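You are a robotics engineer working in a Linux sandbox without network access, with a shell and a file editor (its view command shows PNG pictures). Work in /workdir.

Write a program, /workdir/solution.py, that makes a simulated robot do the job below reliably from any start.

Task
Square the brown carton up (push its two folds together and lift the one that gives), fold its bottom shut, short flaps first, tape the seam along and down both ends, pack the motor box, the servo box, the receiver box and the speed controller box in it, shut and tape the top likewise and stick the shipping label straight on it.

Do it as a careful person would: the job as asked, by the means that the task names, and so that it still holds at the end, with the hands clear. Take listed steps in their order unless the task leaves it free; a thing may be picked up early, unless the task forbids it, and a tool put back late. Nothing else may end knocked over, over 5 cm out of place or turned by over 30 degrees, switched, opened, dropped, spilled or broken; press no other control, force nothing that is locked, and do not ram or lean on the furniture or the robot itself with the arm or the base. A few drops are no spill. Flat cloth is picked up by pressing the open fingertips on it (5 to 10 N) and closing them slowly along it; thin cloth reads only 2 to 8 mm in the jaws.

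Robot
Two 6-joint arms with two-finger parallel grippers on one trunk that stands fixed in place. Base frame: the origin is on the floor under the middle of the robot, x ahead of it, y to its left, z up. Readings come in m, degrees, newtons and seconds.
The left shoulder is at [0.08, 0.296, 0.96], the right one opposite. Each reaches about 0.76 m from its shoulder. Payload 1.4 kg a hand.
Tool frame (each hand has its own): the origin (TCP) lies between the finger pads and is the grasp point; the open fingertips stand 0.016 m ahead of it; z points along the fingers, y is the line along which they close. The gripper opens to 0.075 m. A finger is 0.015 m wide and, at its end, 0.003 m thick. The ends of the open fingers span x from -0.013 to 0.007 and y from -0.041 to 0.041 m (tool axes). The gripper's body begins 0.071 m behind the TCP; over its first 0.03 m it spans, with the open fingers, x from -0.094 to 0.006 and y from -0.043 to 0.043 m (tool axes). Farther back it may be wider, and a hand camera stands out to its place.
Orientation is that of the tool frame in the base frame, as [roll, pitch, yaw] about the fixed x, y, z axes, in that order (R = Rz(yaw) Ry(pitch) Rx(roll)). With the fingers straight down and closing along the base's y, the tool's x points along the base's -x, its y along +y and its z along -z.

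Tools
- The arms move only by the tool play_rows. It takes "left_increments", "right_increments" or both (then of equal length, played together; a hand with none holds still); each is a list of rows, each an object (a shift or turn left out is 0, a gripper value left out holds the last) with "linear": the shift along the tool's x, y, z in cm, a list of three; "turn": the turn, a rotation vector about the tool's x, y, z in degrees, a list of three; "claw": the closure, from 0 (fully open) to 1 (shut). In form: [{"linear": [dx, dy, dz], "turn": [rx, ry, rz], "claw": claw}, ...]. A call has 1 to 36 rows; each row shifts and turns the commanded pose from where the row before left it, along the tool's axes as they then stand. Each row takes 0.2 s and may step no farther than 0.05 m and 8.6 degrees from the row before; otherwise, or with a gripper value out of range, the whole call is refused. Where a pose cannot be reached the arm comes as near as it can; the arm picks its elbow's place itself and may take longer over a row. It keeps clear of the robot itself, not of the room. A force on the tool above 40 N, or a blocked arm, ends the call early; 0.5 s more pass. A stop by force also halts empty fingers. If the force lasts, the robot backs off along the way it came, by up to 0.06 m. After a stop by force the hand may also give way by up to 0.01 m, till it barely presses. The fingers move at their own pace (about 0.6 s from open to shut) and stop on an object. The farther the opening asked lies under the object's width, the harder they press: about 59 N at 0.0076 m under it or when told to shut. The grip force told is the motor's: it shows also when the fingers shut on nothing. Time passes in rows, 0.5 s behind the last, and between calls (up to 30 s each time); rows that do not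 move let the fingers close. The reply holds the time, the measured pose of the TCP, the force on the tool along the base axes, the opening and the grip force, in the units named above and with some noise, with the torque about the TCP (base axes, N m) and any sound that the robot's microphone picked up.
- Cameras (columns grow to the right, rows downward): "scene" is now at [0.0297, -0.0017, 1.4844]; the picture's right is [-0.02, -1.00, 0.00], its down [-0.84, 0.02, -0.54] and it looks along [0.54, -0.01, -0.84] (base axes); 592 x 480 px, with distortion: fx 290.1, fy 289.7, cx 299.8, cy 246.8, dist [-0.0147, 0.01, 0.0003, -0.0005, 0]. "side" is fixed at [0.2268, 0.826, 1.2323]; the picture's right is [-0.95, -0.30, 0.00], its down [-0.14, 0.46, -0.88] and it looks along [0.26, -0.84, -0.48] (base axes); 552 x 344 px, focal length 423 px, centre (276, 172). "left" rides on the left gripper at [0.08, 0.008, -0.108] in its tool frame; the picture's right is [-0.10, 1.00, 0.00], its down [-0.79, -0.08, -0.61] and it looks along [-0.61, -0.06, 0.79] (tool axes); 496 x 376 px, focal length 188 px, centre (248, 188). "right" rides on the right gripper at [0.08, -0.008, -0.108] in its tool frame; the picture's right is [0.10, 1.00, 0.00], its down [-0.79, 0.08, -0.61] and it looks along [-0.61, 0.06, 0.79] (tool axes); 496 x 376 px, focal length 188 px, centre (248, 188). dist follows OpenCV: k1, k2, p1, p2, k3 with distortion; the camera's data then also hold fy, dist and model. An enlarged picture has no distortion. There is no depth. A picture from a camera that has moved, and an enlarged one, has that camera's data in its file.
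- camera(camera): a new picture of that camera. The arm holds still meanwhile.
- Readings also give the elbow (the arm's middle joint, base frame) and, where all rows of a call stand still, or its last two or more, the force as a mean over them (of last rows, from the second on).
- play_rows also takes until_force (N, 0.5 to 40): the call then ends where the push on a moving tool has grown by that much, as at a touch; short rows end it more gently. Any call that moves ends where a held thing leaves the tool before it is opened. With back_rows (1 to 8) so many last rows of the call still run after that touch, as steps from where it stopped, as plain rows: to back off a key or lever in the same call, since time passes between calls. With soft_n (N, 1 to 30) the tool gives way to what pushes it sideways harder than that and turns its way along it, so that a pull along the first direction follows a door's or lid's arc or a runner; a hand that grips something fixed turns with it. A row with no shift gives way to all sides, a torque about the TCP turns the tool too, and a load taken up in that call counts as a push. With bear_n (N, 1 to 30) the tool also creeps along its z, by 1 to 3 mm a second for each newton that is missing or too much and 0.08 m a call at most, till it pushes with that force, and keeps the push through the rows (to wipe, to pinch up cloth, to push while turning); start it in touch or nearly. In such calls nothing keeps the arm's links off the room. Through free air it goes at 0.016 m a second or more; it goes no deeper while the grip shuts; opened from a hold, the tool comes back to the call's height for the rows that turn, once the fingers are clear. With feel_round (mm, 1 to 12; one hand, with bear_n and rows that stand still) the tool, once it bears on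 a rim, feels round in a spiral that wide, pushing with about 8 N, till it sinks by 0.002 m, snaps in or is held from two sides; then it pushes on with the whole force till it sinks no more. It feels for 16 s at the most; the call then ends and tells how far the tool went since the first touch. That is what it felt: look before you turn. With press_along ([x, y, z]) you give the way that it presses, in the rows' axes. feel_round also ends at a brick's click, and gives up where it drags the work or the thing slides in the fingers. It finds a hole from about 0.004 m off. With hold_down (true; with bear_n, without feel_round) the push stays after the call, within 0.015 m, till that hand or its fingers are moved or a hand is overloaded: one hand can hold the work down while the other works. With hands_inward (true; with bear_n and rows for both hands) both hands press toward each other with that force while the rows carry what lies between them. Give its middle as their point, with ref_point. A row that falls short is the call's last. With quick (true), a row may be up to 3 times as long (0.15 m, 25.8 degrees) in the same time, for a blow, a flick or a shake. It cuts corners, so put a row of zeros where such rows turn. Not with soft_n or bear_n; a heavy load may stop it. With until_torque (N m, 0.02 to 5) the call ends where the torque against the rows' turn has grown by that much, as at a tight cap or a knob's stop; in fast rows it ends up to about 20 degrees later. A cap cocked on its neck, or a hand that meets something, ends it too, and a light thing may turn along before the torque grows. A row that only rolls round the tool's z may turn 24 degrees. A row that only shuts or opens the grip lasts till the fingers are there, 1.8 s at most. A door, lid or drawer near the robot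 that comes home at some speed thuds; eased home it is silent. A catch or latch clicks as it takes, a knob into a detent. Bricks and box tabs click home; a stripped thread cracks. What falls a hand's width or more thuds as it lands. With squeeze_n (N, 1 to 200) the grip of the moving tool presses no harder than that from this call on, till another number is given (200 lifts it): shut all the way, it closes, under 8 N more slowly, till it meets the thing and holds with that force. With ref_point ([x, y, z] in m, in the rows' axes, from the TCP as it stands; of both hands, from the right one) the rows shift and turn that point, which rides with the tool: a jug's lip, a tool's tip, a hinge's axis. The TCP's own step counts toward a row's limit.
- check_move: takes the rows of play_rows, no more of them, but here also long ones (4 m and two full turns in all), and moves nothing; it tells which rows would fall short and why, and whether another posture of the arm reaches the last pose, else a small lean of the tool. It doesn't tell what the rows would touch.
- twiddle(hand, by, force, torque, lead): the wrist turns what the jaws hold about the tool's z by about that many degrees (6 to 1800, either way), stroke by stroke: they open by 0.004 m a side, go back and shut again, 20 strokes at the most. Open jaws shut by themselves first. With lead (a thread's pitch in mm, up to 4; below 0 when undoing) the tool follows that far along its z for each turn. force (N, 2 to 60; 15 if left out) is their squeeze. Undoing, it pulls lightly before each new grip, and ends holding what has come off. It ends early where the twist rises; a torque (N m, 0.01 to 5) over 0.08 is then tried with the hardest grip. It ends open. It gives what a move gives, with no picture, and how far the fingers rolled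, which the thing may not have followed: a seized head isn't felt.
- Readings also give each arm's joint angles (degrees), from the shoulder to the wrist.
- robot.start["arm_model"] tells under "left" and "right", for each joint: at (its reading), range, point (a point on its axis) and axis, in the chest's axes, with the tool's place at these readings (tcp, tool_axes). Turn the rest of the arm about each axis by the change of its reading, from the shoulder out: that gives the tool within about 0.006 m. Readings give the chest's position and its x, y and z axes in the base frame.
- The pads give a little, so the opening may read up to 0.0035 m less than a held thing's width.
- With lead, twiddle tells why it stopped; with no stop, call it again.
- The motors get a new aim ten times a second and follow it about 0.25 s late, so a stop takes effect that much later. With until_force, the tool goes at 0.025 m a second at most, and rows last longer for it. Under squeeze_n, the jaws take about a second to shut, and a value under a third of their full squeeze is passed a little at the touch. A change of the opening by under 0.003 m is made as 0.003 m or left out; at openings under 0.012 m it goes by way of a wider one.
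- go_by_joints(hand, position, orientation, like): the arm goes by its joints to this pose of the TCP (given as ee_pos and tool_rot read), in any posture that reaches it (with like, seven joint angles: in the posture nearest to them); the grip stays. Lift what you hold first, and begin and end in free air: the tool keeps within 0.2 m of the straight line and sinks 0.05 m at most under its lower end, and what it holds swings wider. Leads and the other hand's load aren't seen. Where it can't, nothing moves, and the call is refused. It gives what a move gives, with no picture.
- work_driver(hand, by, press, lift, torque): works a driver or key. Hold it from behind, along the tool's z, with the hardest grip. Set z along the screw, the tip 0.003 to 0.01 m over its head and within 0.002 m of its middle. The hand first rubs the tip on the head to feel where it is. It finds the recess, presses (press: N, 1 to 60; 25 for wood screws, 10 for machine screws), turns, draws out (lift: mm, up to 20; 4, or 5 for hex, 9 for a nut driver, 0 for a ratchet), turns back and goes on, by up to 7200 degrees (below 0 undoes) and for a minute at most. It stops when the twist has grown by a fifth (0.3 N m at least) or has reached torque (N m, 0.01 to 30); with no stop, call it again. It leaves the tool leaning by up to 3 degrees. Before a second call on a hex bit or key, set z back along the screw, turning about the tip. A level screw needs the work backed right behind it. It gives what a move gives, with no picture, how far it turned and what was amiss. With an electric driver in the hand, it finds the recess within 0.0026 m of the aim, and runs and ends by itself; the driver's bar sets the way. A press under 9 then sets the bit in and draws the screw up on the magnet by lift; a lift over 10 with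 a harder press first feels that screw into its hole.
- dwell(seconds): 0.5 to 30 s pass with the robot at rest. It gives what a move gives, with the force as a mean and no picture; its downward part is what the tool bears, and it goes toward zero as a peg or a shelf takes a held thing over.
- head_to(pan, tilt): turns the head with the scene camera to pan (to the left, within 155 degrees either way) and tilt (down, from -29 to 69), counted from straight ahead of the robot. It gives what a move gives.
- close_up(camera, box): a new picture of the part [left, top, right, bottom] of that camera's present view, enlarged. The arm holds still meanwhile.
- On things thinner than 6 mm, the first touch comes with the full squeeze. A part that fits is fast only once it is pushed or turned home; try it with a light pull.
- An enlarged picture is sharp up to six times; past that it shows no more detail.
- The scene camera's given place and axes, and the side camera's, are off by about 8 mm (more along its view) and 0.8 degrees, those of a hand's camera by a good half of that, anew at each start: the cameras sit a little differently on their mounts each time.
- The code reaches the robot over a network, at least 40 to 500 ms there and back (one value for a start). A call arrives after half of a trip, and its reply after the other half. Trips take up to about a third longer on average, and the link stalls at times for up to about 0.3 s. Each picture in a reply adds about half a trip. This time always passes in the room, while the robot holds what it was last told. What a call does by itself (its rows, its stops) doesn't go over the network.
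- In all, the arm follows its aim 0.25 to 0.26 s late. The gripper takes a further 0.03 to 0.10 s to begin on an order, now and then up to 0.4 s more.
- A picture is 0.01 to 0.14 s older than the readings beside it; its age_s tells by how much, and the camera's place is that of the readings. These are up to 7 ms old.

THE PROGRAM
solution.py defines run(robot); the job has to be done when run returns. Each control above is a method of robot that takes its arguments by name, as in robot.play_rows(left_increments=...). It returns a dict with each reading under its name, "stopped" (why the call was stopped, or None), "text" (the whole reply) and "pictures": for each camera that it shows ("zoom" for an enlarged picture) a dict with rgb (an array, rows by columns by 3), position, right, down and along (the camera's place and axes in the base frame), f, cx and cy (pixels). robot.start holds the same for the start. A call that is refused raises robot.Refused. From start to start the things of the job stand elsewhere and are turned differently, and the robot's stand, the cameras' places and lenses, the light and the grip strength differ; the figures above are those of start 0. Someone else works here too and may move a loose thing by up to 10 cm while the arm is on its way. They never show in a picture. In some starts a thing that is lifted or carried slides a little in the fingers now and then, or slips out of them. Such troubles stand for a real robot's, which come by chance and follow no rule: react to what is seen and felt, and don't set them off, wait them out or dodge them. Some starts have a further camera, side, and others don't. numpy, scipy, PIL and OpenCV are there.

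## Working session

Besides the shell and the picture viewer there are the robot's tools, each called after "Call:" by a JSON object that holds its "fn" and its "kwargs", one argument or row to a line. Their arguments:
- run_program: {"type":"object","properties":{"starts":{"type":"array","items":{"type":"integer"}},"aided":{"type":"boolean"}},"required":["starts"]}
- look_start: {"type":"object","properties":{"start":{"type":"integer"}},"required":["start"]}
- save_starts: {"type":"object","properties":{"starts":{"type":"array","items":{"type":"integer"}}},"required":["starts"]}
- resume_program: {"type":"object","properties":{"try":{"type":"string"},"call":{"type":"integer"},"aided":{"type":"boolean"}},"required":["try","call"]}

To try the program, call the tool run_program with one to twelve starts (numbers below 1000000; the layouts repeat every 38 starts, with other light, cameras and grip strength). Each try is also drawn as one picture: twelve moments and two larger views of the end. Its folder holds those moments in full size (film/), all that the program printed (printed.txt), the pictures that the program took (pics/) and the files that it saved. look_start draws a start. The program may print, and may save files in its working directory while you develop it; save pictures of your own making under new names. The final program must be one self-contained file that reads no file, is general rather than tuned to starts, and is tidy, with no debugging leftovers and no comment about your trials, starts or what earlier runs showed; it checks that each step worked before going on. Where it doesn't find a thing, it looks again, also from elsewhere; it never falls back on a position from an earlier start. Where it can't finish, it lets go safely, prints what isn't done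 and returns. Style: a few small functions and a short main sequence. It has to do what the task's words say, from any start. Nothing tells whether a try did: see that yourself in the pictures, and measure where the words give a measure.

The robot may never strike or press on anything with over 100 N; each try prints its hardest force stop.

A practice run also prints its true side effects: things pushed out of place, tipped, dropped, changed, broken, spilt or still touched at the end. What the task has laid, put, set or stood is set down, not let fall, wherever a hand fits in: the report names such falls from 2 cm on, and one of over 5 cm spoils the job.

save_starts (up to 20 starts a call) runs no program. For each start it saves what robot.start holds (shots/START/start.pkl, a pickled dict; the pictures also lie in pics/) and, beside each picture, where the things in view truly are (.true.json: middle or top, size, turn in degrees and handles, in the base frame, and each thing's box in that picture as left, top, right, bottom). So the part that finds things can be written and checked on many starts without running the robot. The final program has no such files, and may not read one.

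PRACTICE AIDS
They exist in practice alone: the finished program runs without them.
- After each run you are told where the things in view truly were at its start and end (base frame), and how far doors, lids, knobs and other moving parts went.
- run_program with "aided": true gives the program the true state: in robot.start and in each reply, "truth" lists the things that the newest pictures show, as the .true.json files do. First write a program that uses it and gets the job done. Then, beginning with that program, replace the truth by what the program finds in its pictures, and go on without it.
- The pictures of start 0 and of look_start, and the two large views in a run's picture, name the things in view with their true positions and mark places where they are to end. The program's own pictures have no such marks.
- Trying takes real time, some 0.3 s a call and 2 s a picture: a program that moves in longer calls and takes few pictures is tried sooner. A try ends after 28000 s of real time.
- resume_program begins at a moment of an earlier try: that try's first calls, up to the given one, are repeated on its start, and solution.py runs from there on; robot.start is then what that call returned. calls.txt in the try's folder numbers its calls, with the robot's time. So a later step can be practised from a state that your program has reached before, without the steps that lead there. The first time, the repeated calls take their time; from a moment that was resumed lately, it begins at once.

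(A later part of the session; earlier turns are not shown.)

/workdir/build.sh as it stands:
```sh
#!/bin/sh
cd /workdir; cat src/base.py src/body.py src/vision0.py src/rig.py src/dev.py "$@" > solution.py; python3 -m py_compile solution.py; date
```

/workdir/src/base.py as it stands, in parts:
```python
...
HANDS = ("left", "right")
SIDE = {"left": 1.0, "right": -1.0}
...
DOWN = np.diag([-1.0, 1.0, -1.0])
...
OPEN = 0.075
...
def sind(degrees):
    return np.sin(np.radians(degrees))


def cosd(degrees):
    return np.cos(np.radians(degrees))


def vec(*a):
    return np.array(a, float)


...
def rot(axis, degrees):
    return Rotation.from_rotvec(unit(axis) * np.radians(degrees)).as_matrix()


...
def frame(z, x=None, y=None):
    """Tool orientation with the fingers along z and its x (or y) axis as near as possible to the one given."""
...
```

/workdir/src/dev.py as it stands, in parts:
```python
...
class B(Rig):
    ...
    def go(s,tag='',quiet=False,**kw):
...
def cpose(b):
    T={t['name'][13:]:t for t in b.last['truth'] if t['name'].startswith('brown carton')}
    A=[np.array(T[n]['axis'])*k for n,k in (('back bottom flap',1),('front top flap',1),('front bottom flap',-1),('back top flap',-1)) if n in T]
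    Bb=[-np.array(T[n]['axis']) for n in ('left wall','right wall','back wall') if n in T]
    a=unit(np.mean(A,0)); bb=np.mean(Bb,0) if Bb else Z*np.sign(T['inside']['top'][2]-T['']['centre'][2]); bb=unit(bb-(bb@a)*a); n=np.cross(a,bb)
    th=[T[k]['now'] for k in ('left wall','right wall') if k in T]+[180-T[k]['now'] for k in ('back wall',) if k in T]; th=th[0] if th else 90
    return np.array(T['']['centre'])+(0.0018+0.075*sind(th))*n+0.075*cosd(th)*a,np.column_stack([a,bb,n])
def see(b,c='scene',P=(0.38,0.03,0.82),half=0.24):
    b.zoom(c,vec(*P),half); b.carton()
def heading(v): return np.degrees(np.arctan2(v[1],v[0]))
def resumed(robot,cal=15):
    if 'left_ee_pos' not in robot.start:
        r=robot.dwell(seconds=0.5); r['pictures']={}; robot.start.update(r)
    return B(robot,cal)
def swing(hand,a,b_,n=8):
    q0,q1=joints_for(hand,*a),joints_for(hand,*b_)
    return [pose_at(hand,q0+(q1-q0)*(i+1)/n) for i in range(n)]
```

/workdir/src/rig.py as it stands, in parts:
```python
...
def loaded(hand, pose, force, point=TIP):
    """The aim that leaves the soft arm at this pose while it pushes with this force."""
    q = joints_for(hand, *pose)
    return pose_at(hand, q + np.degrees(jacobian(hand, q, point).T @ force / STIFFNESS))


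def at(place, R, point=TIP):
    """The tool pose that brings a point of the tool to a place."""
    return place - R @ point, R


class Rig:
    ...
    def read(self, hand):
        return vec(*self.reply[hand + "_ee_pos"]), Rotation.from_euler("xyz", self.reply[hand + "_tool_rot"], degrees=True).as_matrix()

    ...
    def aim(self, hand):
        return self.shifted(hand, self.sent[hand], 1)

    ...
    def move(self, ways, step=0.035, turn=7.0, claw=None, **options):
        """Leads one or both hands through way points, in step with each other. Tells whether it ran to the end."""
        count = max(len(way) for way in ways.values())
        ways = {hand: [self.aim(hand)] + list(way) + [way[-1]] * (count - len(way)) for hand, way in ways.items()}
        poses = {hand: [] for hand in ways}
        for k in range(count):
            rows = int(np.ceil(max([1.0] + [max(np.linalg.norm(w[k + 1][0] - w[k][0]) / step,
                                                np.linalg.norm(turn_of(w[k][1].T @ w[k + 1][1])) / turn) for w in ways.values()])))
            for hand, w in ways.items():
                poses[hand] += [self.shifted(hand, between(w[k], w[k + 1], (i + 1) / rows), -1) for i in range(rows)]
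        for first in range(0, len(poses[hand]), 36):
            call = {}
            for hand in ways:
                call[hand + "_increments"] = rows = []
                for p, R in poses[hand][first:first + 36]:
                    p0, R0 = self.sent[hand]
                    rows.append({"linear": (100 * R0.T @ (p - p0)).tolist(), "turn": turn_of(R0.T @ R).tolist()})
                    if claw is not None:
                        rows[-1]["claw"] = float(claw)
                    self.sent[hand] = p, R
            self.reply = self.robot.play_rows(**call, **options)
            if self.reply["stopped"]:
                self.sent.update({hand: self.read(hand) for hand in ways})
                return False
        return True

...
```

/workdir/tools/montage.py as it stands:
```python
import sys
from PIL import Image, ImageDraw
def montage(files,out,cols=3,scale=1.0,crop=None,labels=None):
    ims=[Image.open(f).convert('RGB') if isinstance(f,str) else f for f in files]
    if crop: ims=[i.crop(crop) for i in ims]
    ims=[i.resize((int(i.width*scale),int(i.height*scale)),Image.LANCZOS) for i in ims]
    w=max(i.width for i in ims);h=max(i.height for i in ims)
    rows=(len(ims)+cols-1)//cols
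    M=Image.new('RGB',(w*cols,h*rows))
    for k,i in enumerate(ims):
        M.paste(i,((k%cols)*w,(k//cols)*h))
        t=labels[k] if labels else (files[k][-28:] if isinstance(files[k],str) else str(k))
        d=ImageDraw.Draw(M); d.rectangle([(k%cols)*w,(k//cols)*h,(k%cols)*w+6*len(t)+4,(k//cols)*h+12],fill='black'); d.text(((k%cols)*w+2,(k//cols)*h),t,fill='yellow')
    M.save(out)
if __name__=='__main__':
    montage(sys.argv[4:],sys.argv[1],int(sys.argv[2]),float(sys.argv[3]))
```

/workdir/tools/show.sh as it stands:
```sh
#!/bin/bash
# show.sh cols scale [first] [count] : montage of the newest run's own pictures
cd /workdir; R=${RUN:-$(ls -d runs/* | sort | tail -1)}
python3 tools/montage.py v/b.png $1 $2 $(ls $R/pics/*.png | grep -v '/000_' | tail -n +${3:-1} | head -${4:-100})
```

```bash
cd /workdir; cat > exp/lib1.py <<'E'
EDGE=vec(0.007,0,0.016)
def clampR(inward,d,beta): return frame(inward*cosd(beta)+d*sind(beta),x=inward*sind(beta)-d*cosd(beta))
def carry(b,c0,yaw0,phi,steps,F=10,beta=42,gap=0.04,look=False):
    def P(h,c,yaw,turn,off,f=0):
        a=rot(Z,yaw)@X; fw=np.cross(Z,a); d=cosd(phi+turn)*fw-sind(phi+turn)*Z; inward=SIDE[h]*a
        return loaded(h,at(c-(0.1086+off)*inward,clampR(inward,d,beta),EDGE),f*inward,EDGE)
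    b.go('out',**{h:swing(h,b.aim(h),(P(h,c0,yaw0,0,0.05)[0]+0.07*Z,P(h,c0,yaw0,0,0.05)[1]))+[P(h,c0,yaw0,0,0.02),P(h,c0,yaw0,0,0.008)] for h in HANDS},claw=1-gap/OPEN)
    b.go('squeeze',**{h:[P(h,c0,yaw0,0,0),P(h,c0,yaw0,0,0,F)] for h in HANDS},step=0.005,turn=2)
    if look: see(b)
    b.go('carry',**{h:[P(h,*s,0,F) for s in steps] for h in HANDS},step=0.015,turn=5)
    if look: see(b)
    b.go('free',**{h:[P(h,*steps[-1],0),P(h,*steps[-1],0.01),P(h,*steps[-1],0.05)] for h in HANDS},step=0.008,turn=3,quiet=True)
def turn_steps(c0,c1,yaw0,yaw1,h0,h1,w1=None):
    out=[]
    for t in range(0,91,10):
        c=c0+(c1-c0)*t/90; c[2]=0.72+h0*cosd(t)+h1*sind(t)+0.012; out.append((c,yaw0+(yaw1-yaw0)*min(1,t/45),t))
    return out+[(vec(*c1[:2],0.72+h1-0.002),yaw1,90)]
E
cat > exp/e8.py <<'E'
def run(robot):
    b=resumed(robot)
    see(b); c,A=cpose(b); yaw=heading(A[:,0]); print(c,yaw)
    b.go('park',right=[(vec(0.36,-0.12,0.93),rot(X,35)@DOWN)],left=[(vec(0.36,0.32,0.90),rot(X,-20)@DOWN)],quiet=True)
    w=vec(0.38,0.03,c[2])
    carry(b,c,yaw,45,[(c+0.01*Z,yaw,0),(w+0.01*Z,-90,0),(w-0.002*Z,-90,0)],look=True)
    see(b); c,A=cpose(b); yaw=heading(A[:,0]); print(c,yaw)
    carry(b,c,yaw,41,turn_steps(c,vec(0.38,0.01,0),yaw,-90,0.0785,0.1265),look=True)
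    see(b); c,A=cpose(b); print(c,A)
E
./build.sh exp/lib1.py exp/e8.py
```

```text
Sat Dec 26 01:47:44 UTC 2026
```

Call:
{"fn": "resume_program", "kwargs": {
  "try": "runs/015_start15",
  "call": 15,
  "aided": true
}}

```text
start 15: the program ran to its end; ended at 67 s after 17 calls; force stops 0; side effects: none; picture: runs/018_start15/film.png
truly, at the start (base frame, m): brown carton middle [0.373, 0.127, 0.722], turned -94.0 degrees; motor box middle [0.569, -0.27, 0.739], turned -101.0 degrees; brown carton inside top [0.328, 0.13, 0.798], turned -94.0 degrees; servo box middle [0.447, -0.374, 0.735], turned 75.0 degrees; receiver box middle [0.429, -0.224, 0.732], turned 34.0 degrees; speed controller box middle [0.54, -0.132, 0.734], turned -75.0 degrees; shipping label middle [0.555, 0.377, 0.795], turned -91.0 degrees; brown carton left wall middle [0.375, 0.157, 0.728], turned to 2.0 degrees (shut 90.0, open 0.0); brown carton left bottom flap middle [0.29, 0.162, 0.728], turned to 0.0 degrees (shut 90.0, open 0.0); brown carton front bottom flap middle [0.284, 0.133, 0.722], turned to 0.0 degrees (shut 90.0, open 0.0); brown carton left top flap middle [0.46, 0.152, 0.728], turned to 0.0 degrees (shut 90.0, open 0.0); brown carton front top flap middle [0.462, 0.122, 0.722], turned to 0.0 degrees (shut 90.0, open 0.0); brown carton back wall middle [0.364, -0.022, 0.731], turned to 178.0 degrees (shut 90.0, open 0.0); brown carton back bottom flap middle [0.275, -0.017, 0.731], turned to 0.0 degrees (shut 90.0, open 0.0); brown carton back top flap middle [0.452, -0.028, 0.731], turned to 0.0 degrees (shut 90.0, open 0.0); brown carton right wall middle [0.362, -0.053, 0.724], turned to 2.0 degrees (shut 90.0, open 0.0)
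truly, at the end (base frame, m): brown carton middle [0.378, 0.039, 0.722], turned -87.0 degrees; motor box middle [0.569, -0.27, 0.739], turned -101.0 degrees; servo box middle [0.447, -0.374, 0.735], turned 75.0 degrees; receiver box middle [0.429, -0.224, 0.732], turned 34.0 degrees; speed controller box middle [0.54, -0.132, 0.734], turned -75.0 degrees; shipping label middle [0.555, 0.377, 0.795], turned -91.0 degrees; brown carton left wall middle [0.373, 0.131, 0.798], turned to 78.3 degrees (shut 90.0, open 0.0); brown carton right wall middle [0.384, -0.083, 0.797], turned to 78.3 degrees (shut 90.0, open 0.0); brown carton left top flap middle [0.458, 0.134, 0.797], turned to 1.2 degrees (shut 90.0, open 0.0); brown carton left bottom flap middle [0.288, 0.126, 0.798], turned to -0.0 degrees (shut 90.0, open 0.0); brown carton right bottom flap middle [0.299, -0.087, 0.797], turned to -0.0 degrees (shut 90.0, open 0.0); brown carton right top flap middle [0.469, -0.078, 0.797], turned to -0.0 degrees (shut 90.0, open 0.0); brown carton back wall middle [0.379, 0.009, 0.872], turned to 101.7 degrees (shut 90.0, open 0.0); brown carton back top flap middle [0.468, 0.013, 0.872], turned to 0.0 degrees (shut 90.0, open 0.0); brown carton back bottom flap middle [0.29, 0.004, 0.872], turned to 0.0 degrees (shut 90.0, open 0.0); brown carton front top flap middle [0.466, 0.044, 0.722], turned to 0.2 degrees (shut 90.0, open 0.0)
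truly, parts that move: brown carton left wall turns from 90 (shut) to 0 (open) degrees: 2 at the start, 2 to 86.4 on the way, 78.3 at the end; brown carton left bottom flap turns from 90 (shut) to 0 (open) degrees: 0 at the start, 0 to 0 on the way, -0 at the end; brown carton front bottom flap turns from 90 (shut) to 0 (open) degrees: 0 at the start, 0 to 0.4 on the way, 0.4 at the end; brown carton left top flap turns from 90 (shut) to 0 (open) degrees: 0 at the start, 0 to 1.2 on the way, 1.2 at the end; brown carton front top flap turns from 90 (shut) to 0 (open) degrees: 0 at the start, 0 to 0.2 on the way, 0.2 at the end; brown carton back wall turns from 90 (shut) to 0 (open) degrees: 178 at the start, 93.6 to 178 on the way, 101.7 at the end; brown carton back bottom flap turns from 90 (shut) to 0 (open) degrees: 0 at the start, 0 to 0 on the way, 0 at the end; brown carton back top flap turns from 90 (shut) to 0 (open) degrees: 0 at the start, 0 to 0 on the way, 0 at the end
   carton ([0.368, 0.11, 0.722], -95.0, 0) {'left wall': 86.4, 'right wall': 86.4}
[0.3676 0.1053 0.7987] -95.14276455788425
out l t=41.9 at [0.3758 0.239  0.8027] err [0.1 0.7 0.2] rot [-0.3  0.2 -0.3] F [0.7, 1.6, -0.9] gap 0.04 
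out r t=41.9 at [ 0.3522 -0.0286  0.8021] err [ 0.4 -1.7 -0.4] rot [-0.2 -0.2  0.3] F [-0.8, -0.8, 4.1] gap 0.04 
!! margin squeeze right 1.9 [ 30.87    44.8563 151.1756 -76.0364  71.16   116.0585]
squeeze l t=43.9 at [0.3715 0.229  0.8044] err [ 4.6  6.3 -4.9] rot [ 2.4 -1.2  0.8] F [1.4, 6.2, -2.1] gap 0.04 
squeeze r t=43.9 at [ 0.353  -0.0179  0.8045] err [  5.6  -8.4 -10.5] rot [-2.5  1.1 -2.5] F [0.0, -6.3, 1.2] gap 0.04 
   carton ([0.373, 0.109, 0.722], -91.0, 0) {'left wall': 85.5, 'right wall': 85.5}
!! margin carry right 1.9 [ 31.3119  41.4981 151.6071 -75.8942  68.0681 116.0584]
carry l t=46.8 at [0.3707 0.1526 0.8033] err [ 2.7  4.7 -3.8] rot [ 1.2 -0.   1.1] F [-1.5, 7.2, 4.4] gap 0.04 
carry r t=46.8 at [ 0.375  -0.0937  0.8033] err [ 6.3 -6.1 -5. ] rot [-1.6  0.3 -2.1] F [-1.1, -4.6, 4.6] gap 0.04 
   carton ([0.385, 0.036, 0.722], -85.0, 0) {'left wall': 84.6, 'right wall': 84.6}
   carton ([0.385, 0.036, 0.722], -85.0, 0) {'left wall': 84.8, 'right wall': 84.8}
[0.3856 0.0292 0.7985] -84.85723544211577
out l t=53.9 at [0.3678 0.1632 0.8011] err [-1.8  1.8 -1. ] rot [-0.4  0.   0. ] F [0.0, 1.4, -2.9] gap 0.04 
out r t=53.9 at [ 0.3929 -0.1051  0.8039] err [-0.5 -1.3  1.7] rot [-0.3 -0.5  0.4] F [1.5, -0.8, -1.5] gap 0.04 
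squeeze l t=55.8 at [0.3654 0.1512 0.8043] err [ 2.6  5.3 -4.2] rot [1.  0.2 1.5] F [-2.4, 2.4, -4.9] gap 0.04 
squeeze r t=55.8 at [ 0.391  -0.094   0.8058] err [ 7.5 -5.4 -2.7] rot [-1.6 -0.5 -1.9] F [-0.2, -4.2, 0.5] gap 0.04 
   carton ([0.393, 0.037, 0.722], -80.0, 0) {'left wall': 85.5, 'right wall': 85.5}
carry l t=63.0 at [0.3934 0.1267 0.8895] err [ 5.2 -1.  33.7] rot [-6.8  2.5  4.2] F [-2.8, 11.9, 20.9] gap 0.0385 
carry r t=63.0 at [ 0.3938 -0.1093  0.8897] err [ 5.6 -1.6 33.9] rot [ 6.1  1.9 -3. ] F [-0.3, -21.7, 21.9] gap 0.0384 
   carton ([0.378, 0.039, 0.722], -87.0, 0) {'left wall': 77.4, 'right wall': 77.4}
   carton ([0.378, 0.039, 0.722], -87.0, 0) {'left wall': 78.3, 'right wall': 78.3}
[0.3788 0.0238 0.7972] [[ 0.0499  0.9988 -0.    ]
 [-0.9988  0.0499  0.    ]
 [ 0.      0.      1.    ]]
```

```bash
cd /workdir; ls runs/018_start15/pics; tools/show.sh 3 0.85 1 9
```

```text
022_zoom.json
022_zoom.png
023_scene.json
023_scene.png
024_zoom.json
024_zoom.png
029_zoom.json
029_zoom.png
031_zoom.json
031_zoom.png
034_zoom.json
034_zoom.png
038_zoom.json
038_zoom.png
041_zoom.json
041_zoom.png
043_zoom.json
043_zoom.png
```

View /workdir/v/b.png

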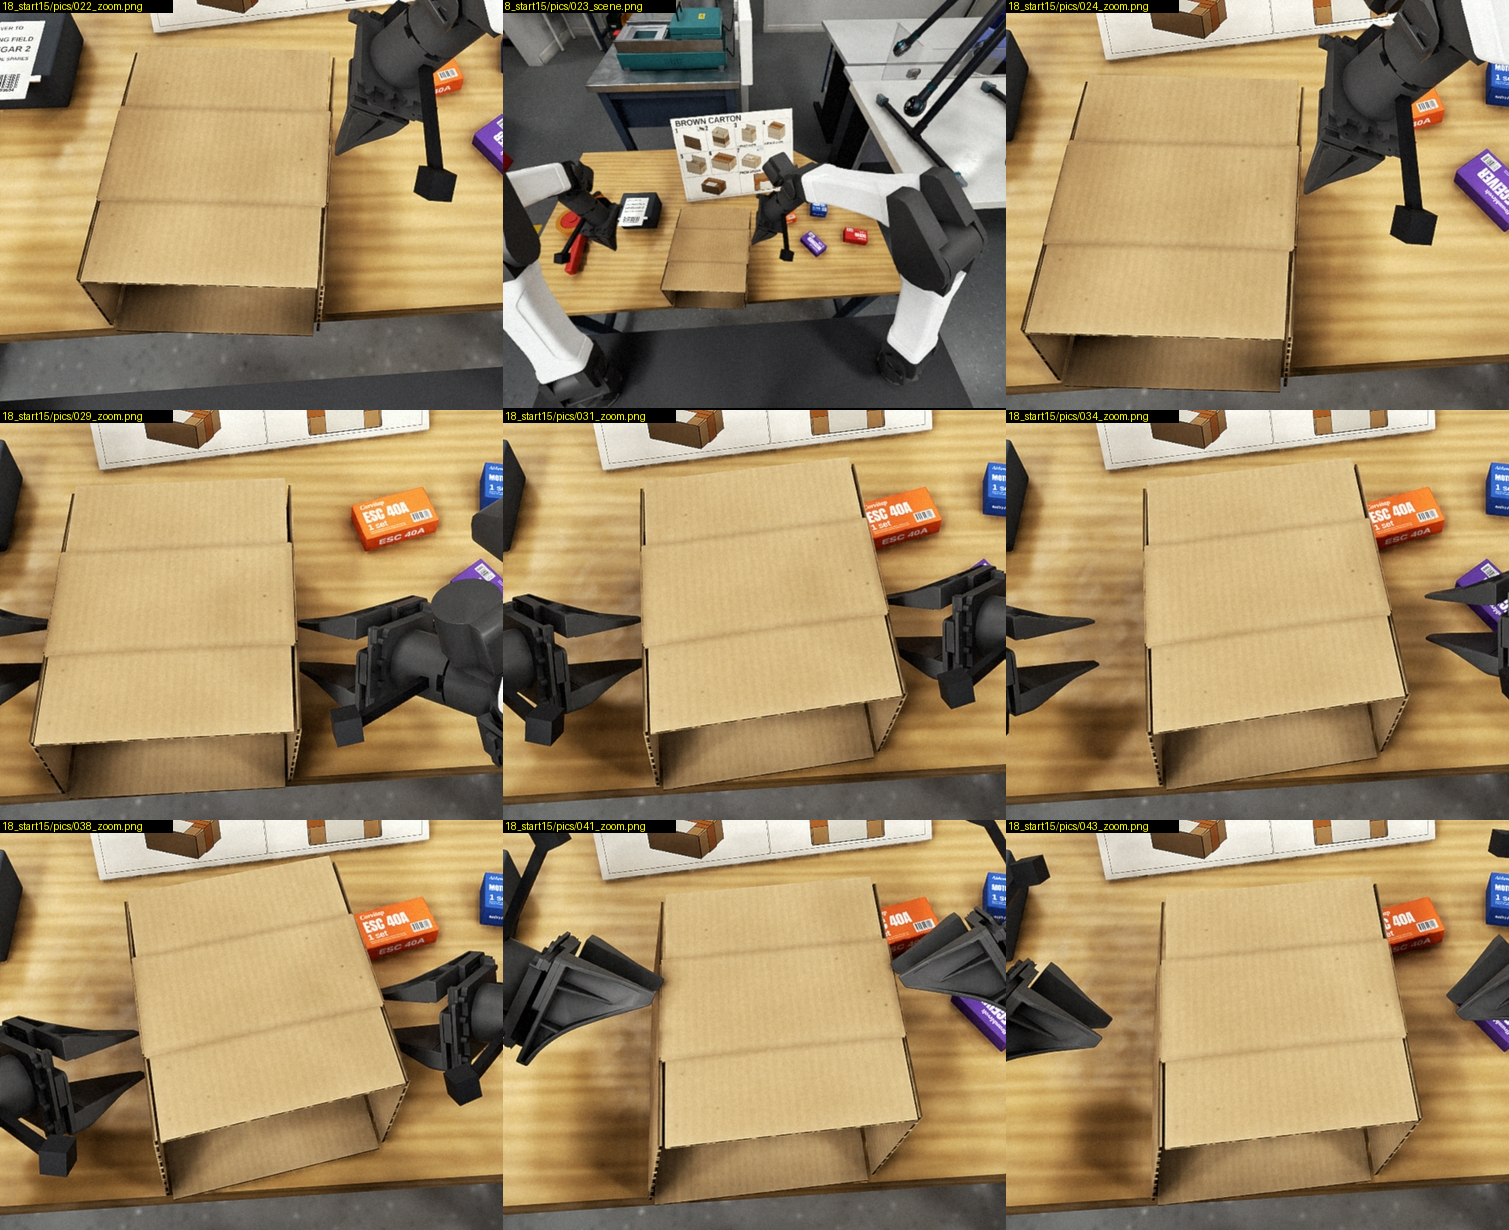

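```bash
cd /workdir; cat > exp/e9.py <<'E'
def run(robot):
    b=resumed(robot)
    see(b); c,A=cpose(b); yaw=heading(A[:,0]); print(c,yaw)
    b.go('park',right=[(vec(0.36,-0.12,0.93),rot(X,35)@DOWN)],left=[(vec(0.36,0.32,0.90),rot(X,-20)@DOWN)],quiet=True)
    for F,beta,phi in ((12,42,70),(25,42,70),(25,25,80)):
        def P(h,dz,off,f=0):
            a=rot(Z,yaw)@X; fw=np.cross(Z,a); d=cosd(phi)*fw-sind(phi)*Z; inward=SIDE[h]*a
            return loaded(h,at(c+dz*Z-(0.1086+off)*inward,clampR(inward,d,beta),EDGE),f*inward,EDGE)
        b.go('out',**{h:swing(h,b.aim(h),P(h,0.07,0.04))+[P(h,0,0.02),P(h,0,0.008)] for h in HANDS},claw=1,quiet=True)
        b.go('squeeze',**{h:[P(h,0,0),P(h,0,0,F)] for h in HANDS},step=0.008,turn=3)
        b.go('lift',**{h:[P(h,0.04,0,F)] for h in HANDS},step=0.02)
        for k in range(2): see(b); print(b.last.get('clock'))
        b.go('down',**{h:[P(h,0,0,F),P(h,0,0),P(h,0,0.02)] for h in HANDS},step=0.01,quiet=True)
        see(b); c,A=cpose(b); yaw=heading(A[:,0])
E
./build.sh exp/lib1.py exp/e9.py
```

```text
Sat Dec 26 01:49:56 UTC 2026
```

Call:
{"fn": "resume_program", "kwargs": {
  "try": "runs/015_start15",
  "call": 15,
  "aided": true
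}}

```text
start 15: the program ran to its end; ended at 71 s after 24 calls; force stops 0; side effects: none; picture: runs/019_start15/film.png
truly, at the start (base frame, m): brown carton middle [0.373, 0.127, 0.722], turned -94.0 degrees; motor box middle [0.569, -0.27, 0.739], turned -101.0 degrees; brown carton inside top [0.328, 0.13, 0.798], turned -94.0 degrees; servo box middle [0.447, -0.374, 0.735], turned 75.0 degrees; receiver box middle [0.429, -0.224, 0.732], turned 34.0 degrees; speed controller box middle [0.54, -0.132, 0.734], turned -75.0 degrees; shipping label middle [0.555, 0.377, 0.795], turned -91.0 degrees; brown carton left wall middle [0.375, 0.157, 0.728], turned to 2.0 degrees (shut 90.0, open 0.0); brown carton left bottom flap middle [0.29, 0.162, 0.728], turned to 0.0 degrees (shut 90.0, open 0.0); brown carton front bottom flap middle [0.284, 0.133, 0.722], turned to 0.0 degrees (shut 90.0, open 0.0); brown carton left top flap middle [0.46, 0.152, 0.728], turned to 0.0 degrees (shut 90.0, open 0.0); brown carton front top flap middle [0.462, 0.122, 0.722], turned to 0.0 degrees (shut 90.0, open 0.0); brown carton back wall middle [0.364, -0.022, 0.731], turned to 178.0 degrees (shut 90.0, open 0.0); brown carton back bottom flap middle [0.275, -0.017, 0.731], turned to 0.0 degrees (shut 90.0, open 0.0); brown carton back top flap middle [0.452, -0.028, 0.731], turned to 0.0 degrees (shut 90.0, open 0.0); brown carton right wall middle [0.362, -0.053, 0.724], turned to 2.0 degrees (shut 90.0, open 0.0)
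truly, at the end (base frame, m): brown carton middle [0.368, 0.11, 0.722], turned -95.0 degrees; motor box middle [0.569, -0.27, 0.739], turned -101.0 degrees; brown carton inside top [0.324, 0.114, 0.798], turned -95.0 degrees; receiver box middle [0.429, -0.224, 0.732], turned 34.0 degrees; speed controller box middle [0.54, -0.132, 0.734], turned -75.0 degrees; shipping label middle [0.555, 0.377, 0.795], turned -91.0 degrees; brown carton left wall middle [0.377, 0.212, 0.799], turned to 86.4 degrees (shut 90.0, open 0.0); brown carton right wall middle [0.358, -0.001, 0.798], turned to 86.4 degrees (shut 90.0, open 0.0); brown carton left top flap middle [0.462, 0.203, 0.799], turned to 1.2 degrees (shut 90.0, open 0.0); brown carton left bottom flap middle [0.293, 0.219, 0.799], turned to -0.0 degrees (shut 90.0, open 0.0); brown carton right bottom flap middle [0.274, 0.006, 0.798], turned to -0.0 degrees (shut 90.0, open 0.0); brown carton right top flap middle [0.443, -0.009, 0.798], turned to -0.0 degrees (shut 90.0, open 0.0); brown carton back wall middle [0.367, 0.101, 0.875], turned to 93.6 degrees (shut 90.0, open 0.0); brown carton back top flap middle [0.456, 0.093, 0.875], turned to 0.0 degrees (shut 90.0, open 0.0); label feeder middle [0.581, 0.376, 0.757], turned -91.0 degrees; brown carton back bottom flap middle [0.279, 0.109, 0.875], turned to 0.0 degrees (shut 90.0, open 0.0)
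truly, parts that move: brown carton left wall turns from 90 (shut) to 0 (open) degrees: 2 at the start, 2 to 86.4 on the way, 86.4 at the end; brown carton left bottom flap turns from 90 (shut) to 0 (open) degrees: 0 at the start, 0 to 0 on the way, -0 at the end; brown carton front bottom flap turns from 90 (shut) to 0 (open) degrees: 0 at the start, 0 to 0 on the way, 0 at the end; brown carton left top flap turns from 90 (shut) to 0 (open) degrees: 0 at the start, 0 to 1.2 on the way, 1.2 at the end; brown carton front top flap turns from 90 (shut) to 0 (open) degrees: 0 at the start, 0 to 0 on the way, 0 at the end; brown carton back wall turns from 90 (shut) to 0 (open) degrees: 178 at the start, 93.6 to 178 on the way, 93.6 at the end; brown carton back bottom flap turns from 90 (shut) to 0 (open) degrees: 0 at the start, 0 to 0 on the way, 0 at the end; brown carton back top flap turns from 90 (shut) to 0 (open) degrees: 0 at the start, 0 to 0 on the way, 0 at the end
144.1422 -42.5482  59.6735 125.6749]
   carton ([0.368, 0.11, 0.722], -95.0, 0) {'left wall': 86.4, 'right wall': 86.4}
!! margin out right -6.5 [ 25.8729  34.7604 145.0409 -42.444   58.7367 124.5031]
!! margin squeeze right -7.7 [ 27.248   35.1632 144.1422 -42.5482  59.6735 125.6749]
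squeeze l t=54.2 at [0.3732 0.2477 0.8604] err [ 9.6 36.6 34.5] rot [ 4.5 -2.1  0.5] F [2.1, 1.6, -1.0] gap 0.0 
squeeze r t=54.2 at [ 0.3521 -0.0428  0.8776] err [  2.  -46.2  38.3] rot [-4.7  2.1 -2. ] F [2.4, 0.2, -4.5] gap 0.0 
!! margin lift right -7.7 [ 28.3529  24.1515 143.731  -39.4371  52.6838 125.6746]
lift l t=55.6 at [0.3713 0.2445 0.8989] err [ 7.2 33.1 33. ] rot [ 4.2 -1.9  0.3] F [0.0, 0.8, -2.4] gap 0.0 
lift r t=55.6 at [ 0.3517 -0.0399  0.918 ] err [  2.3 -42.9  38.8] rot [-4.4  1.8 -1.8] F [0.5, -0.2, -3.0] gap 0.0 
   carton ([0.368, 0.11, 0.722], -95.0, 0) {'left wall': 86.4, 'right wall': 86.4}
None
   carton ([0.368, 0.11, 0.722], -95.0, 0) {'left wall': 86.4, 'right wall': 86.4}
None
!! margin down right -7.7 [ 27.248   35.1632 144.1422 -42.5482  59.6735 125.6749]
   carton ([0.368, 0.11, 0.722], -95.0, 0) {'left wall': 86.4, 'right wall': 86.4}
!! margin out right -15.7 [ 20.6459  49.8349 139.9951 -57.7147  38.3609 133.6582]
    ['right hand out of reach, approached as far as the arm can: row 12 (row 12: joint 6 at its end (1 is at the shoulder); short by 0.0']
!! margin squeeze right -17.1 [ 22.0333  50.1793 139.293  -58.4984  39.3994 135.1241]
    ['right hand out of reach, approached as far as the arm can: row 2 (row 2: joint 6 at its end (1 is at the shoulder); short by 0.005']
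squeeze l t=65.1 at [0.3885 0.2689 0.8342] err [15.6 48.7 25.4] rot [ 7.1 -5.5  0.5] F [-0.3, 2.0, -0.6] gap 0.0 
squeeze r t=65.1 at [ 0.3536 -0.0855  0.8423] err [  0.2 -75.4  27.3] rot [-7.6  5.6 -4.6] F [-1.8, -0.7, 1.5] gap 0.0 
!! margin lift right -17.1 [ 23.1382  39.2269 141.373  -54.119   37.1728 135.1239]
lift l t=66.5 at [0.385  0.2633 0.8743] err [11.6 42.9 25.4] rot [ 7.2 -5.7  0.5] F [2.5, 3.1, -2.8] gap 0.0 
lift r t=66.5 at [ 0.3582 -0.0809  0.8806] err [  5.2 -70.7  25.7] rot [-8.   5.3 -4. ] F [4.4, -0.1, -4.0] gap 0.0 
   carton ([0.368, 0.11, 0.722], -95.0, 0) {'left wall': 86.4, 'right wall': 86.4}
None
   carton ([0.368, 0.11, 0.722], -95.0, 0) {'left wall': 86.4, 'right wall': 86.4}
None
!! margin down right -17.1 [ 22.0333  50.1793 139.293  -58.4984  39.3994 135.1241]
   carton ([0.368, 0.11, 0.722], -95.0, 0) {'left wall': 86.4, 'right wall': 86.4}
```

```bash
cd /workdir; head -20 runs/019_start15/printed.txt | cut -c1-250; cat runs/019_start15/calls.txt | tail -26 | head -16; tools/show.sh 3 0.85 4 3
```

```text
   carton ([0.368, 0.11, 0.722], -95.0, 0) {'left wall': 86.4, 'right wall': 86.4}
[0.3676 0.1053 0.7987] -95.14276455788425
!! margin out right -6.5 [ 25.8729  34.7604 145.0409 -42.444   58.7367 124.5031]
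    ['right hand out of reach, approached as far as the arm can: row 17 (row 17: joint 6 at its end (1 is at the shoulder); short by 0.0']
!! margin squeeze right -7.7 [ 27.248   35.1632 144.1422 -42.5482  59.6735 125.6749]
    ['right hand out of reach, approached as far as the arm can: row 2 (row 2: joint 6 at its end (1 is at the shoulder); short by 0.006']
squeeze l t=42.5 at [0.378  0.257  0.8489] err [ 7.9 36.5 34.8] rot [ 4.2 -1.8  0.3] F [2.2, 2.1, -2.0] gap 0.0 
squeeze r t=42.5 at [ 0.3541 -0.0549  0.8611] err [  0.9 -47.2  40.3] rot [-4.6  2.2 -2.2] F [-0.7, -0.4, -2.0] gap 0.0 
!! margin lift right -7.7 [ 27.7783  24.2725 144.1434 -35.6485  56.3184 125.6748]
lift l t=44.0 at [0.3771 0.2553 0.8884] err [ 6.7 34.7 34.2] rot [ 4.3 -1.9  0.4] F [0.6, 0.6, -2.4] gap 0.0 
lift r t=44.0 at [ 0.3565 -0.0536  0.9001] err [  3.6 -45.7  39.3] rot [-4.6  1.8 -2.2] F [-0.6, 1.4, -3.9] gap 0.0 
   carton ([0.368, 0.11, 0.722], -95.0, 0) {'left wall': 86.4, 'right wall': 86.4}
None
   carton ([0.368, 0.11, 0.722], -95.0, 0) {'left wall': 86.4, 'right wall': 86.4}
None
!! margin down right -7.7 [ 27.248   35.1632 144.1422 -42.5482  59.6735 125.6749]
   carton ([0.368, 0.11, 0.722], -95.0, 0) {'left wall': 86.4, 'right wall': 86.4}
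!! margin out right -6.5 [ 25.8729  34.7604 145.0409 -42.444   58.7367 124.5031]
!! margin squeeze right -7.7 [ 27.248   35.1632 144.1422 -42.5482  59.6735 125.6749]
squeeze l t=54.2 at [0.3732 0.2477 0.8604] err [ 9.6 36.6 34.5] rot [ 4.5 -2.1  0.5] F [2.1, 1.6, -1.0] gap 0.0 
14 34.1 s play_rows
15 34.4 s close_up
16 34.9 s camera
17 35.3 s close_up
18 37.0 s play_rows
19 41.3 s play_rows
20 42.5 s play_rows
21 44.0 s play_rows
22 44.3 s close_up
23 44.8 s close_up
24 48.0 s play_rows
25 48.3 s close_up
26 51.7 s play_rows
27 54.2 s play_rows
28 55.6 s play_rows
29 55.9 s close_up
```

View /workdir/v/b.png

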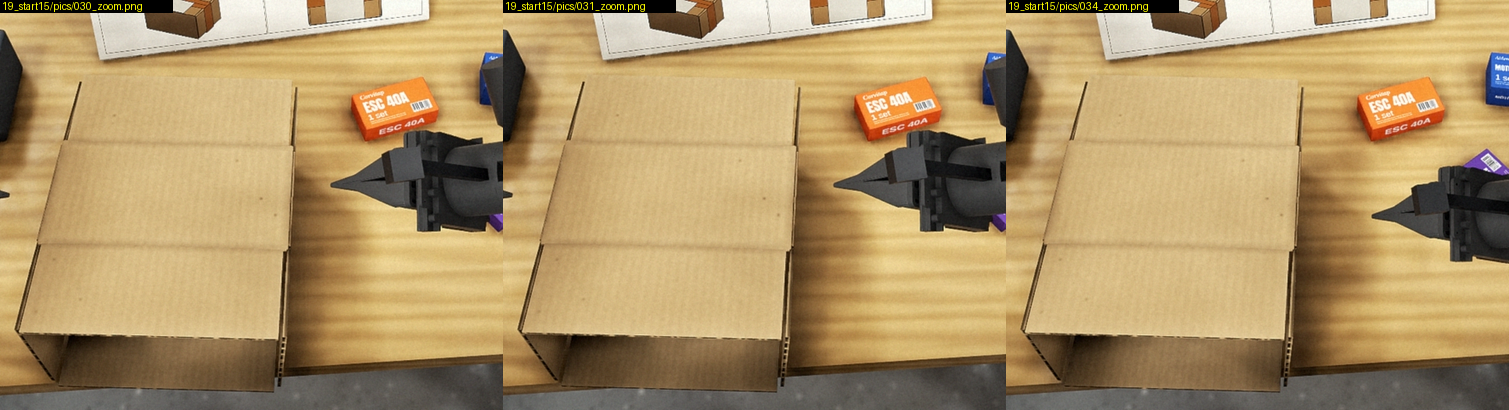

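```bash
cd /workdir; python3 - <<'E'
s=open('src/rig.py').read()
s=s.replace('''            if self.reply["stopped"]:''','''            if self.reply["stopped"] or "out of reach" in self.reply["text"]:''')
open('src/rig.py','w').write(s)
s=open('exp/e9.py').read()
s=s.replace('((12,42,70),(25,42,70),(25,25,80))','((12,42,38),(22,42,38),(22,28,38))')
s=s.replace("for k in range(2): see(b); print(b.last.get('clock'))","for k in range(2): see(b,'side',c,0.2)")
open('exp/e9.py','w').write(s)
E
./build.sh exp/lib1.py exp/e9.py
```

```text
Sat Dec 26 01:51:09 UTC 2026
```

Call:
{"fn": "resume_program", "kwargs": {
  "try": "runs/015_start15",
  "call": 15,
  "aided": true
}}

```text
start 15: the program ran to its end; ended at 73 s after 25 calls; force stops 0; side effects: none; picture: runs/020_start15/film.png
truly, at the start (base frame, m): brown carton middle [0.373, 0.127, 0.722], turned -94.0 degrees; motor box middle [0.569, -0.27, 0.739], turned -101.0 degrees; brown carton inside top [0.328, 0.13, 0.798], turned -94.0 degrees; servo box middle [0.447, -0.374, 0.735], turned 75.0 degrees; receiver box middle [0.429, -0.224, 0.732], turned 34.0 degrees; speed controller box middle [0.54, -0.132, 0.734], turned -75.0 degrees; shipping label middle [0.555, 0.377, 0.795], turned -91.0 degrees; brown carton left wall middle [0.375, 0.157, 0.728], turned to 2.0 degrees (shut 90.0, open 0.0); brown carton left bottom flap middle [0.29, 0.162, 0.728], turned to 0.0 degrees (shut 90.0, open 0.0); brown carton front bottom flap middle [0.284, 0.133, 0.722], turned to 0.0 degrees (shut 90.0, open 0.0); brown carton left top flap middle [0.46, 0.152, 0.728], turned to 0.0 degrees (shut 90.0, open 0.0); brown carton front top flap middle [0.462, 0.122, 0.722], turned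 to 0.0 degrees (shut 90.0, open 0.0); brown carton back wall middle [0.364, -0.022, 0.731], turned to 178.0 degrees (shut 90.0, open 0.0); brown carton back bottom flap middle [0.275, -0.017, 0.731], turned to 0.0 degrees (shut 90.0, open 0.0); brown carton back top flap middle [0.452, -0.028, 0.731], turned to 0.0 degrees (shut 90.0, open 0.0); brown carton right wall middle [0.362, -0.053, 0.724], turned to 2.0 degrees (shut 90.0, open 0.0)
truly, at the end (base frame, m): brown carton middle [0.386, 0.161, 0.722], turned -86.0 degrees; motor box middle [0.569, -0.27, 0.739], turned -101.0 degrees; brown carton inside top [0.342, 0.158, 0.798], turned -86.0 degrees; receiver box middle [0.429, -0.224, 0.732], turned 34.0 degrees; speed controller box middle [0.54, -0.132, 0.734], turned -75.0 degrees; shipping label middle [0.555, 0.377, 0.795], turned -91.0 degrees; brown carton left wall middle [0.382, 0.229, 0.789], turned to 58.7 degrees (shut 90.0, open 0.0); brown carton right wall middle [0.397, 0.016, 0.787], turned to 58.7 degrees (shut 90.0, open 0.0); brown carton right bottom flap middle [0.312, 0.01, 0.787], turned to -0.0 degrees (shut 90.0, open 0.0); brown carton left bottom flap middle [0.297, 0.223, 0.789], turned to 0.0 degrees (shut 90.0, open 0.0); brown carton left top flap middle [0.466, 0.234, 0.788], turned to 1.2 degrees (shut 90.0, open 0.0); brown carton right top flap middle [0.481, 0.022, 0.787], turned to -0.0 degrees (shut 90.0, open 0.0); brown carton back wall middle [0.392, 0.084, 0.854], turned to 121.3 degrees (shut 90.0, open 0.0); brown carton front bottom flap middle [0.298, 0.155, 0.722], turned to 0.3 degrees (shut 90.0, open 0.0); brown carton back bottom flap middle [0.303, 0.078, 0.854], turned to 0.0 degrees (shut 90.0,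 open 0.0); brown carton back top flap middle [0.48, 0.09, 0.854], turned to 0.0 degrees (shut 90.0, open 0.0)
truly, parts that move: brown carton left wall turns from 90 (shut) to 0 (open) degrees: 2 at the start, 2 to 86.4 on the way, 58.7 at the end; brown carton left bottom flap turns from 90 (shut) to 0 (open) degrees: 0 at the start, 0 to 0 on the way, 0 at the end; brown carton front bottom flap turns from 90 (shut) to 0 (open) degrees: 0 at the start, 0 to 0.4 on the way, 0.3 at the end; brown carton left top flap turns from 90 (shut) to 0 (open) degrees: 0 at the start, 0 to 1.2 on the way, 1.2 at the end; brown carton front top flap turns from 90 (shut) to 0 (open) degrees: 0 at the start, 0 to 0 on the way, 0 at the end; brown carton back wall turns from 90 (shut) to 0 (open) degrees: 178 at the start, 93.6 to 178 on the way, 121.3 at the end; brown carton back bottom flap turns from 90 (shut) to 0 (open) degrees: 0 at the start, 0 to 0 on the way, 0 at the end; brown carton back top flap turns from 90 (shut) to 0 (open) degrees: 0 at the start, 0 to 0 on the way, 0 at the end
49.6059 154.265  -87.9553  70.4917 110.923 ]
!! margin squeeze right -0.1 [ 32.2997  49.0769 151.4119 -88.121   70.0765 112.6359]
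squeeze l t=43.7 at [0.3672 0.2251 0.8074] err [ 2.9  3.6 -2.1] rot [ 1.2 -0.7  0.6] F [1.0, 2.0, -2.3] gap 0.0 
squeeze r t=43.7 at [ 0.3485 -0.0131  0.8092] err [ 3.9 -5.2 -6.5] rot [-1.5  0.4 -1.5] F [-0.8, -2.9, 1.6] gap 0.0 
lift l t=45.1 at [0.3656 0.2247 0.8475] err [ 1.1  3.1 -2. ] rot [0.7 0.1 0.4] F [2.6, 0.3, -3.8] gap 0.0 
lift r t=45.1 at [ 0.3478 -0.0113  0.8523] err [ 3.4 -3.3 -3.5] rot [-0.9 -0.1 -0.8] F [-0.3, 1.1, -6.8] gap 0.0 
   carton ([0.372, 0.123, 0.746], -93.0, 13) {'left wall': 65.2, 'right wall': 65.2}
   carton ([0.372, 0.123, 0.746], -93.0, 13) {'left wall': 65.2, 'right wall': 65.2}
!! margin down right -0.1 [ 32.2997  49.0769 151.4119 -88.121   70.0765 112.6359]
   carton ([0.374, 0.139, 0.722], -94.0, 0) {'left wall': 64.1, 'right wall': 64.1}
!! margin squeeze right -0.2 [ 31.0744  50.7153 148.225  -88.2086  63.7231 111.0753]
squeeze l t=55.4 at [0.3568 0.2189 0.8084] err [ 0.1  3.1 -0.5] rot [-0.   0.1  0.1] F [-0.1, 2.2, 1.1] gap 0.0 
squeeze r t=55.4 at [ 0.3483 -0.0028  0.8131] err [ 3.7 -3.2 -5. ] rot [-1.4  0.5 -0.6] F [0.9, -1.6, -4.9] gap 0.0 
lift l t=57.0 at [0.3567 0.2182 0.8478] err [-0.4  2.3 -0.9] rot [ 0.  -0.1  0.1] F [1.9, 2.9, -5.0] gap 0.0 
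lift r t=57.0 at [ 0.3462 -0.001   0.8557] err [ 1.9 -1.3 -2.5] rot [-0.7 -0.3 -0.3] F [0.8, -0.2, -7.0] gap 0.0 
   carton ([0.372, 0.137, 0.755], -92.0, 19) {'left wall': 52.2, 'right wall': 52.2}
   carton ([0.372, 0.137, 0.755], -92.0, 19) {'left wall': 52.3, 'right wall': 52.3}
!! margin down right -0.2 [ 31.0744  50.7153 148.225  -88.2086  63.7231 111.0753]
   carton ([0.388, 0.153, 0.722], -89.0, 0) {'left wall': 58.7, 'right wall': 58.7}
squeeze l t=67.0 at [0.3767 0.2329 0.7927] err [ 0.1  3.  -3.2] rot [ 0.9 -0.4  0.2] F [-1.5, 1.4, 1.5] gap 0.0 
squeeze r t=67.0 at [ 0.3805 -0.0032  0.7964] err [ 3.8 -1.3 -3. ] rot [-0.8  0.2 -0.7] F [-1.2, -2.5, -2.9] gap 0.0 
lift l t=68.4 at [0.376  0.2318 0.8331] err [-1.   1.8 -2.8] rot [ 0.7 -0.1  0.1] F [2.8, 2.1, -5.3] gap 0.0 
lift r t=68.4 at [ 0.3794 -0.0022  0.8372] err [ 2.9 -0.2 -2.1] rot [-0.6 -0.2 -0.3] F [0.5, 0.0, -6.2] gap 0.0 
   carton ([0.377, 0.133, 0.755], -84.0, 14) {'left wall': 61.9, 'right wall': 61.9}
   carton ([0.379, 0.132, 0.753], -84.0, 14) {'left wall': 62.4, 'right wall': 62.4}
   carton ([0.386, 0.161, 0.722], -86.0, 0) {'left wall': 58.7, 'right wall': 58.7}
```

```bash
cd /workdir; cut -c1-200 runs/020_start15/printed.txt | head -12; tools/show.sh 3 0.85 5 9
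```

```text
   carton ([0.368, 0.11, 0.722], -95.0, 0) {'left wall': 86.4, 'right wall': 86.4}
[0.3676 0.1053 0.7987] -95.14276455788425
!! margin out right 0.0 [ 28.0014  49.6059 154.265  -87.9553  70.4917 110.923 ]
!! margin squeeze right -0.1 [ 32.2997  49.0769 151.4119 -88.121   70.0765 112.6359]
squeeze l t=43.7 at [0.3672 0.2251 0.8074] err [ 2.9  3.6 -2.1] rot [ 1.2 -0.7  0.6] F [1.0, 2.0, -2.3] gap 0.0 
squeeze r t=43.7 at [ 0.3485 -0.0131  0.8092] err [ 3.9 -5.2 -6.5] rot [-1.5  0.4 -1.5] F [-0.8, -2.9, 1.6] gap 0.0 
lift l t=45.1 at [0.3656 0.2247 0.8475] err [ 1.1  3.1 -2. ] rot [0.7 0.1 0.4] F [2.6, 0.3, -3.8] gap 0.0 
lift r t=45.1 at [ 0.3478 -0.0113  0.8523] err [ 3.4 -3.3 -3.5] rot [-0.9 -0.1 -0.8] F [-0.3, 1.1, -6.8] gap 0.0 
   carton ([0.372, 0.123, 0.746], -93.0, 13) {'left wall': 65.2, 'right wall': 65.2}
   carton ([0.372, 0.123, 0.746], -93.0, 13) {'left wall': 65.2, 'right wall': 65.2}
!! margin down right -0.1 [ 32.2997  49.0769 151.4119 -88.121   70.0765 112.6359]
   carton ([0.374, 0.139, 0.722], -94.0, 0) {'left wall': 64.1, 'right wall': 64.1}
```

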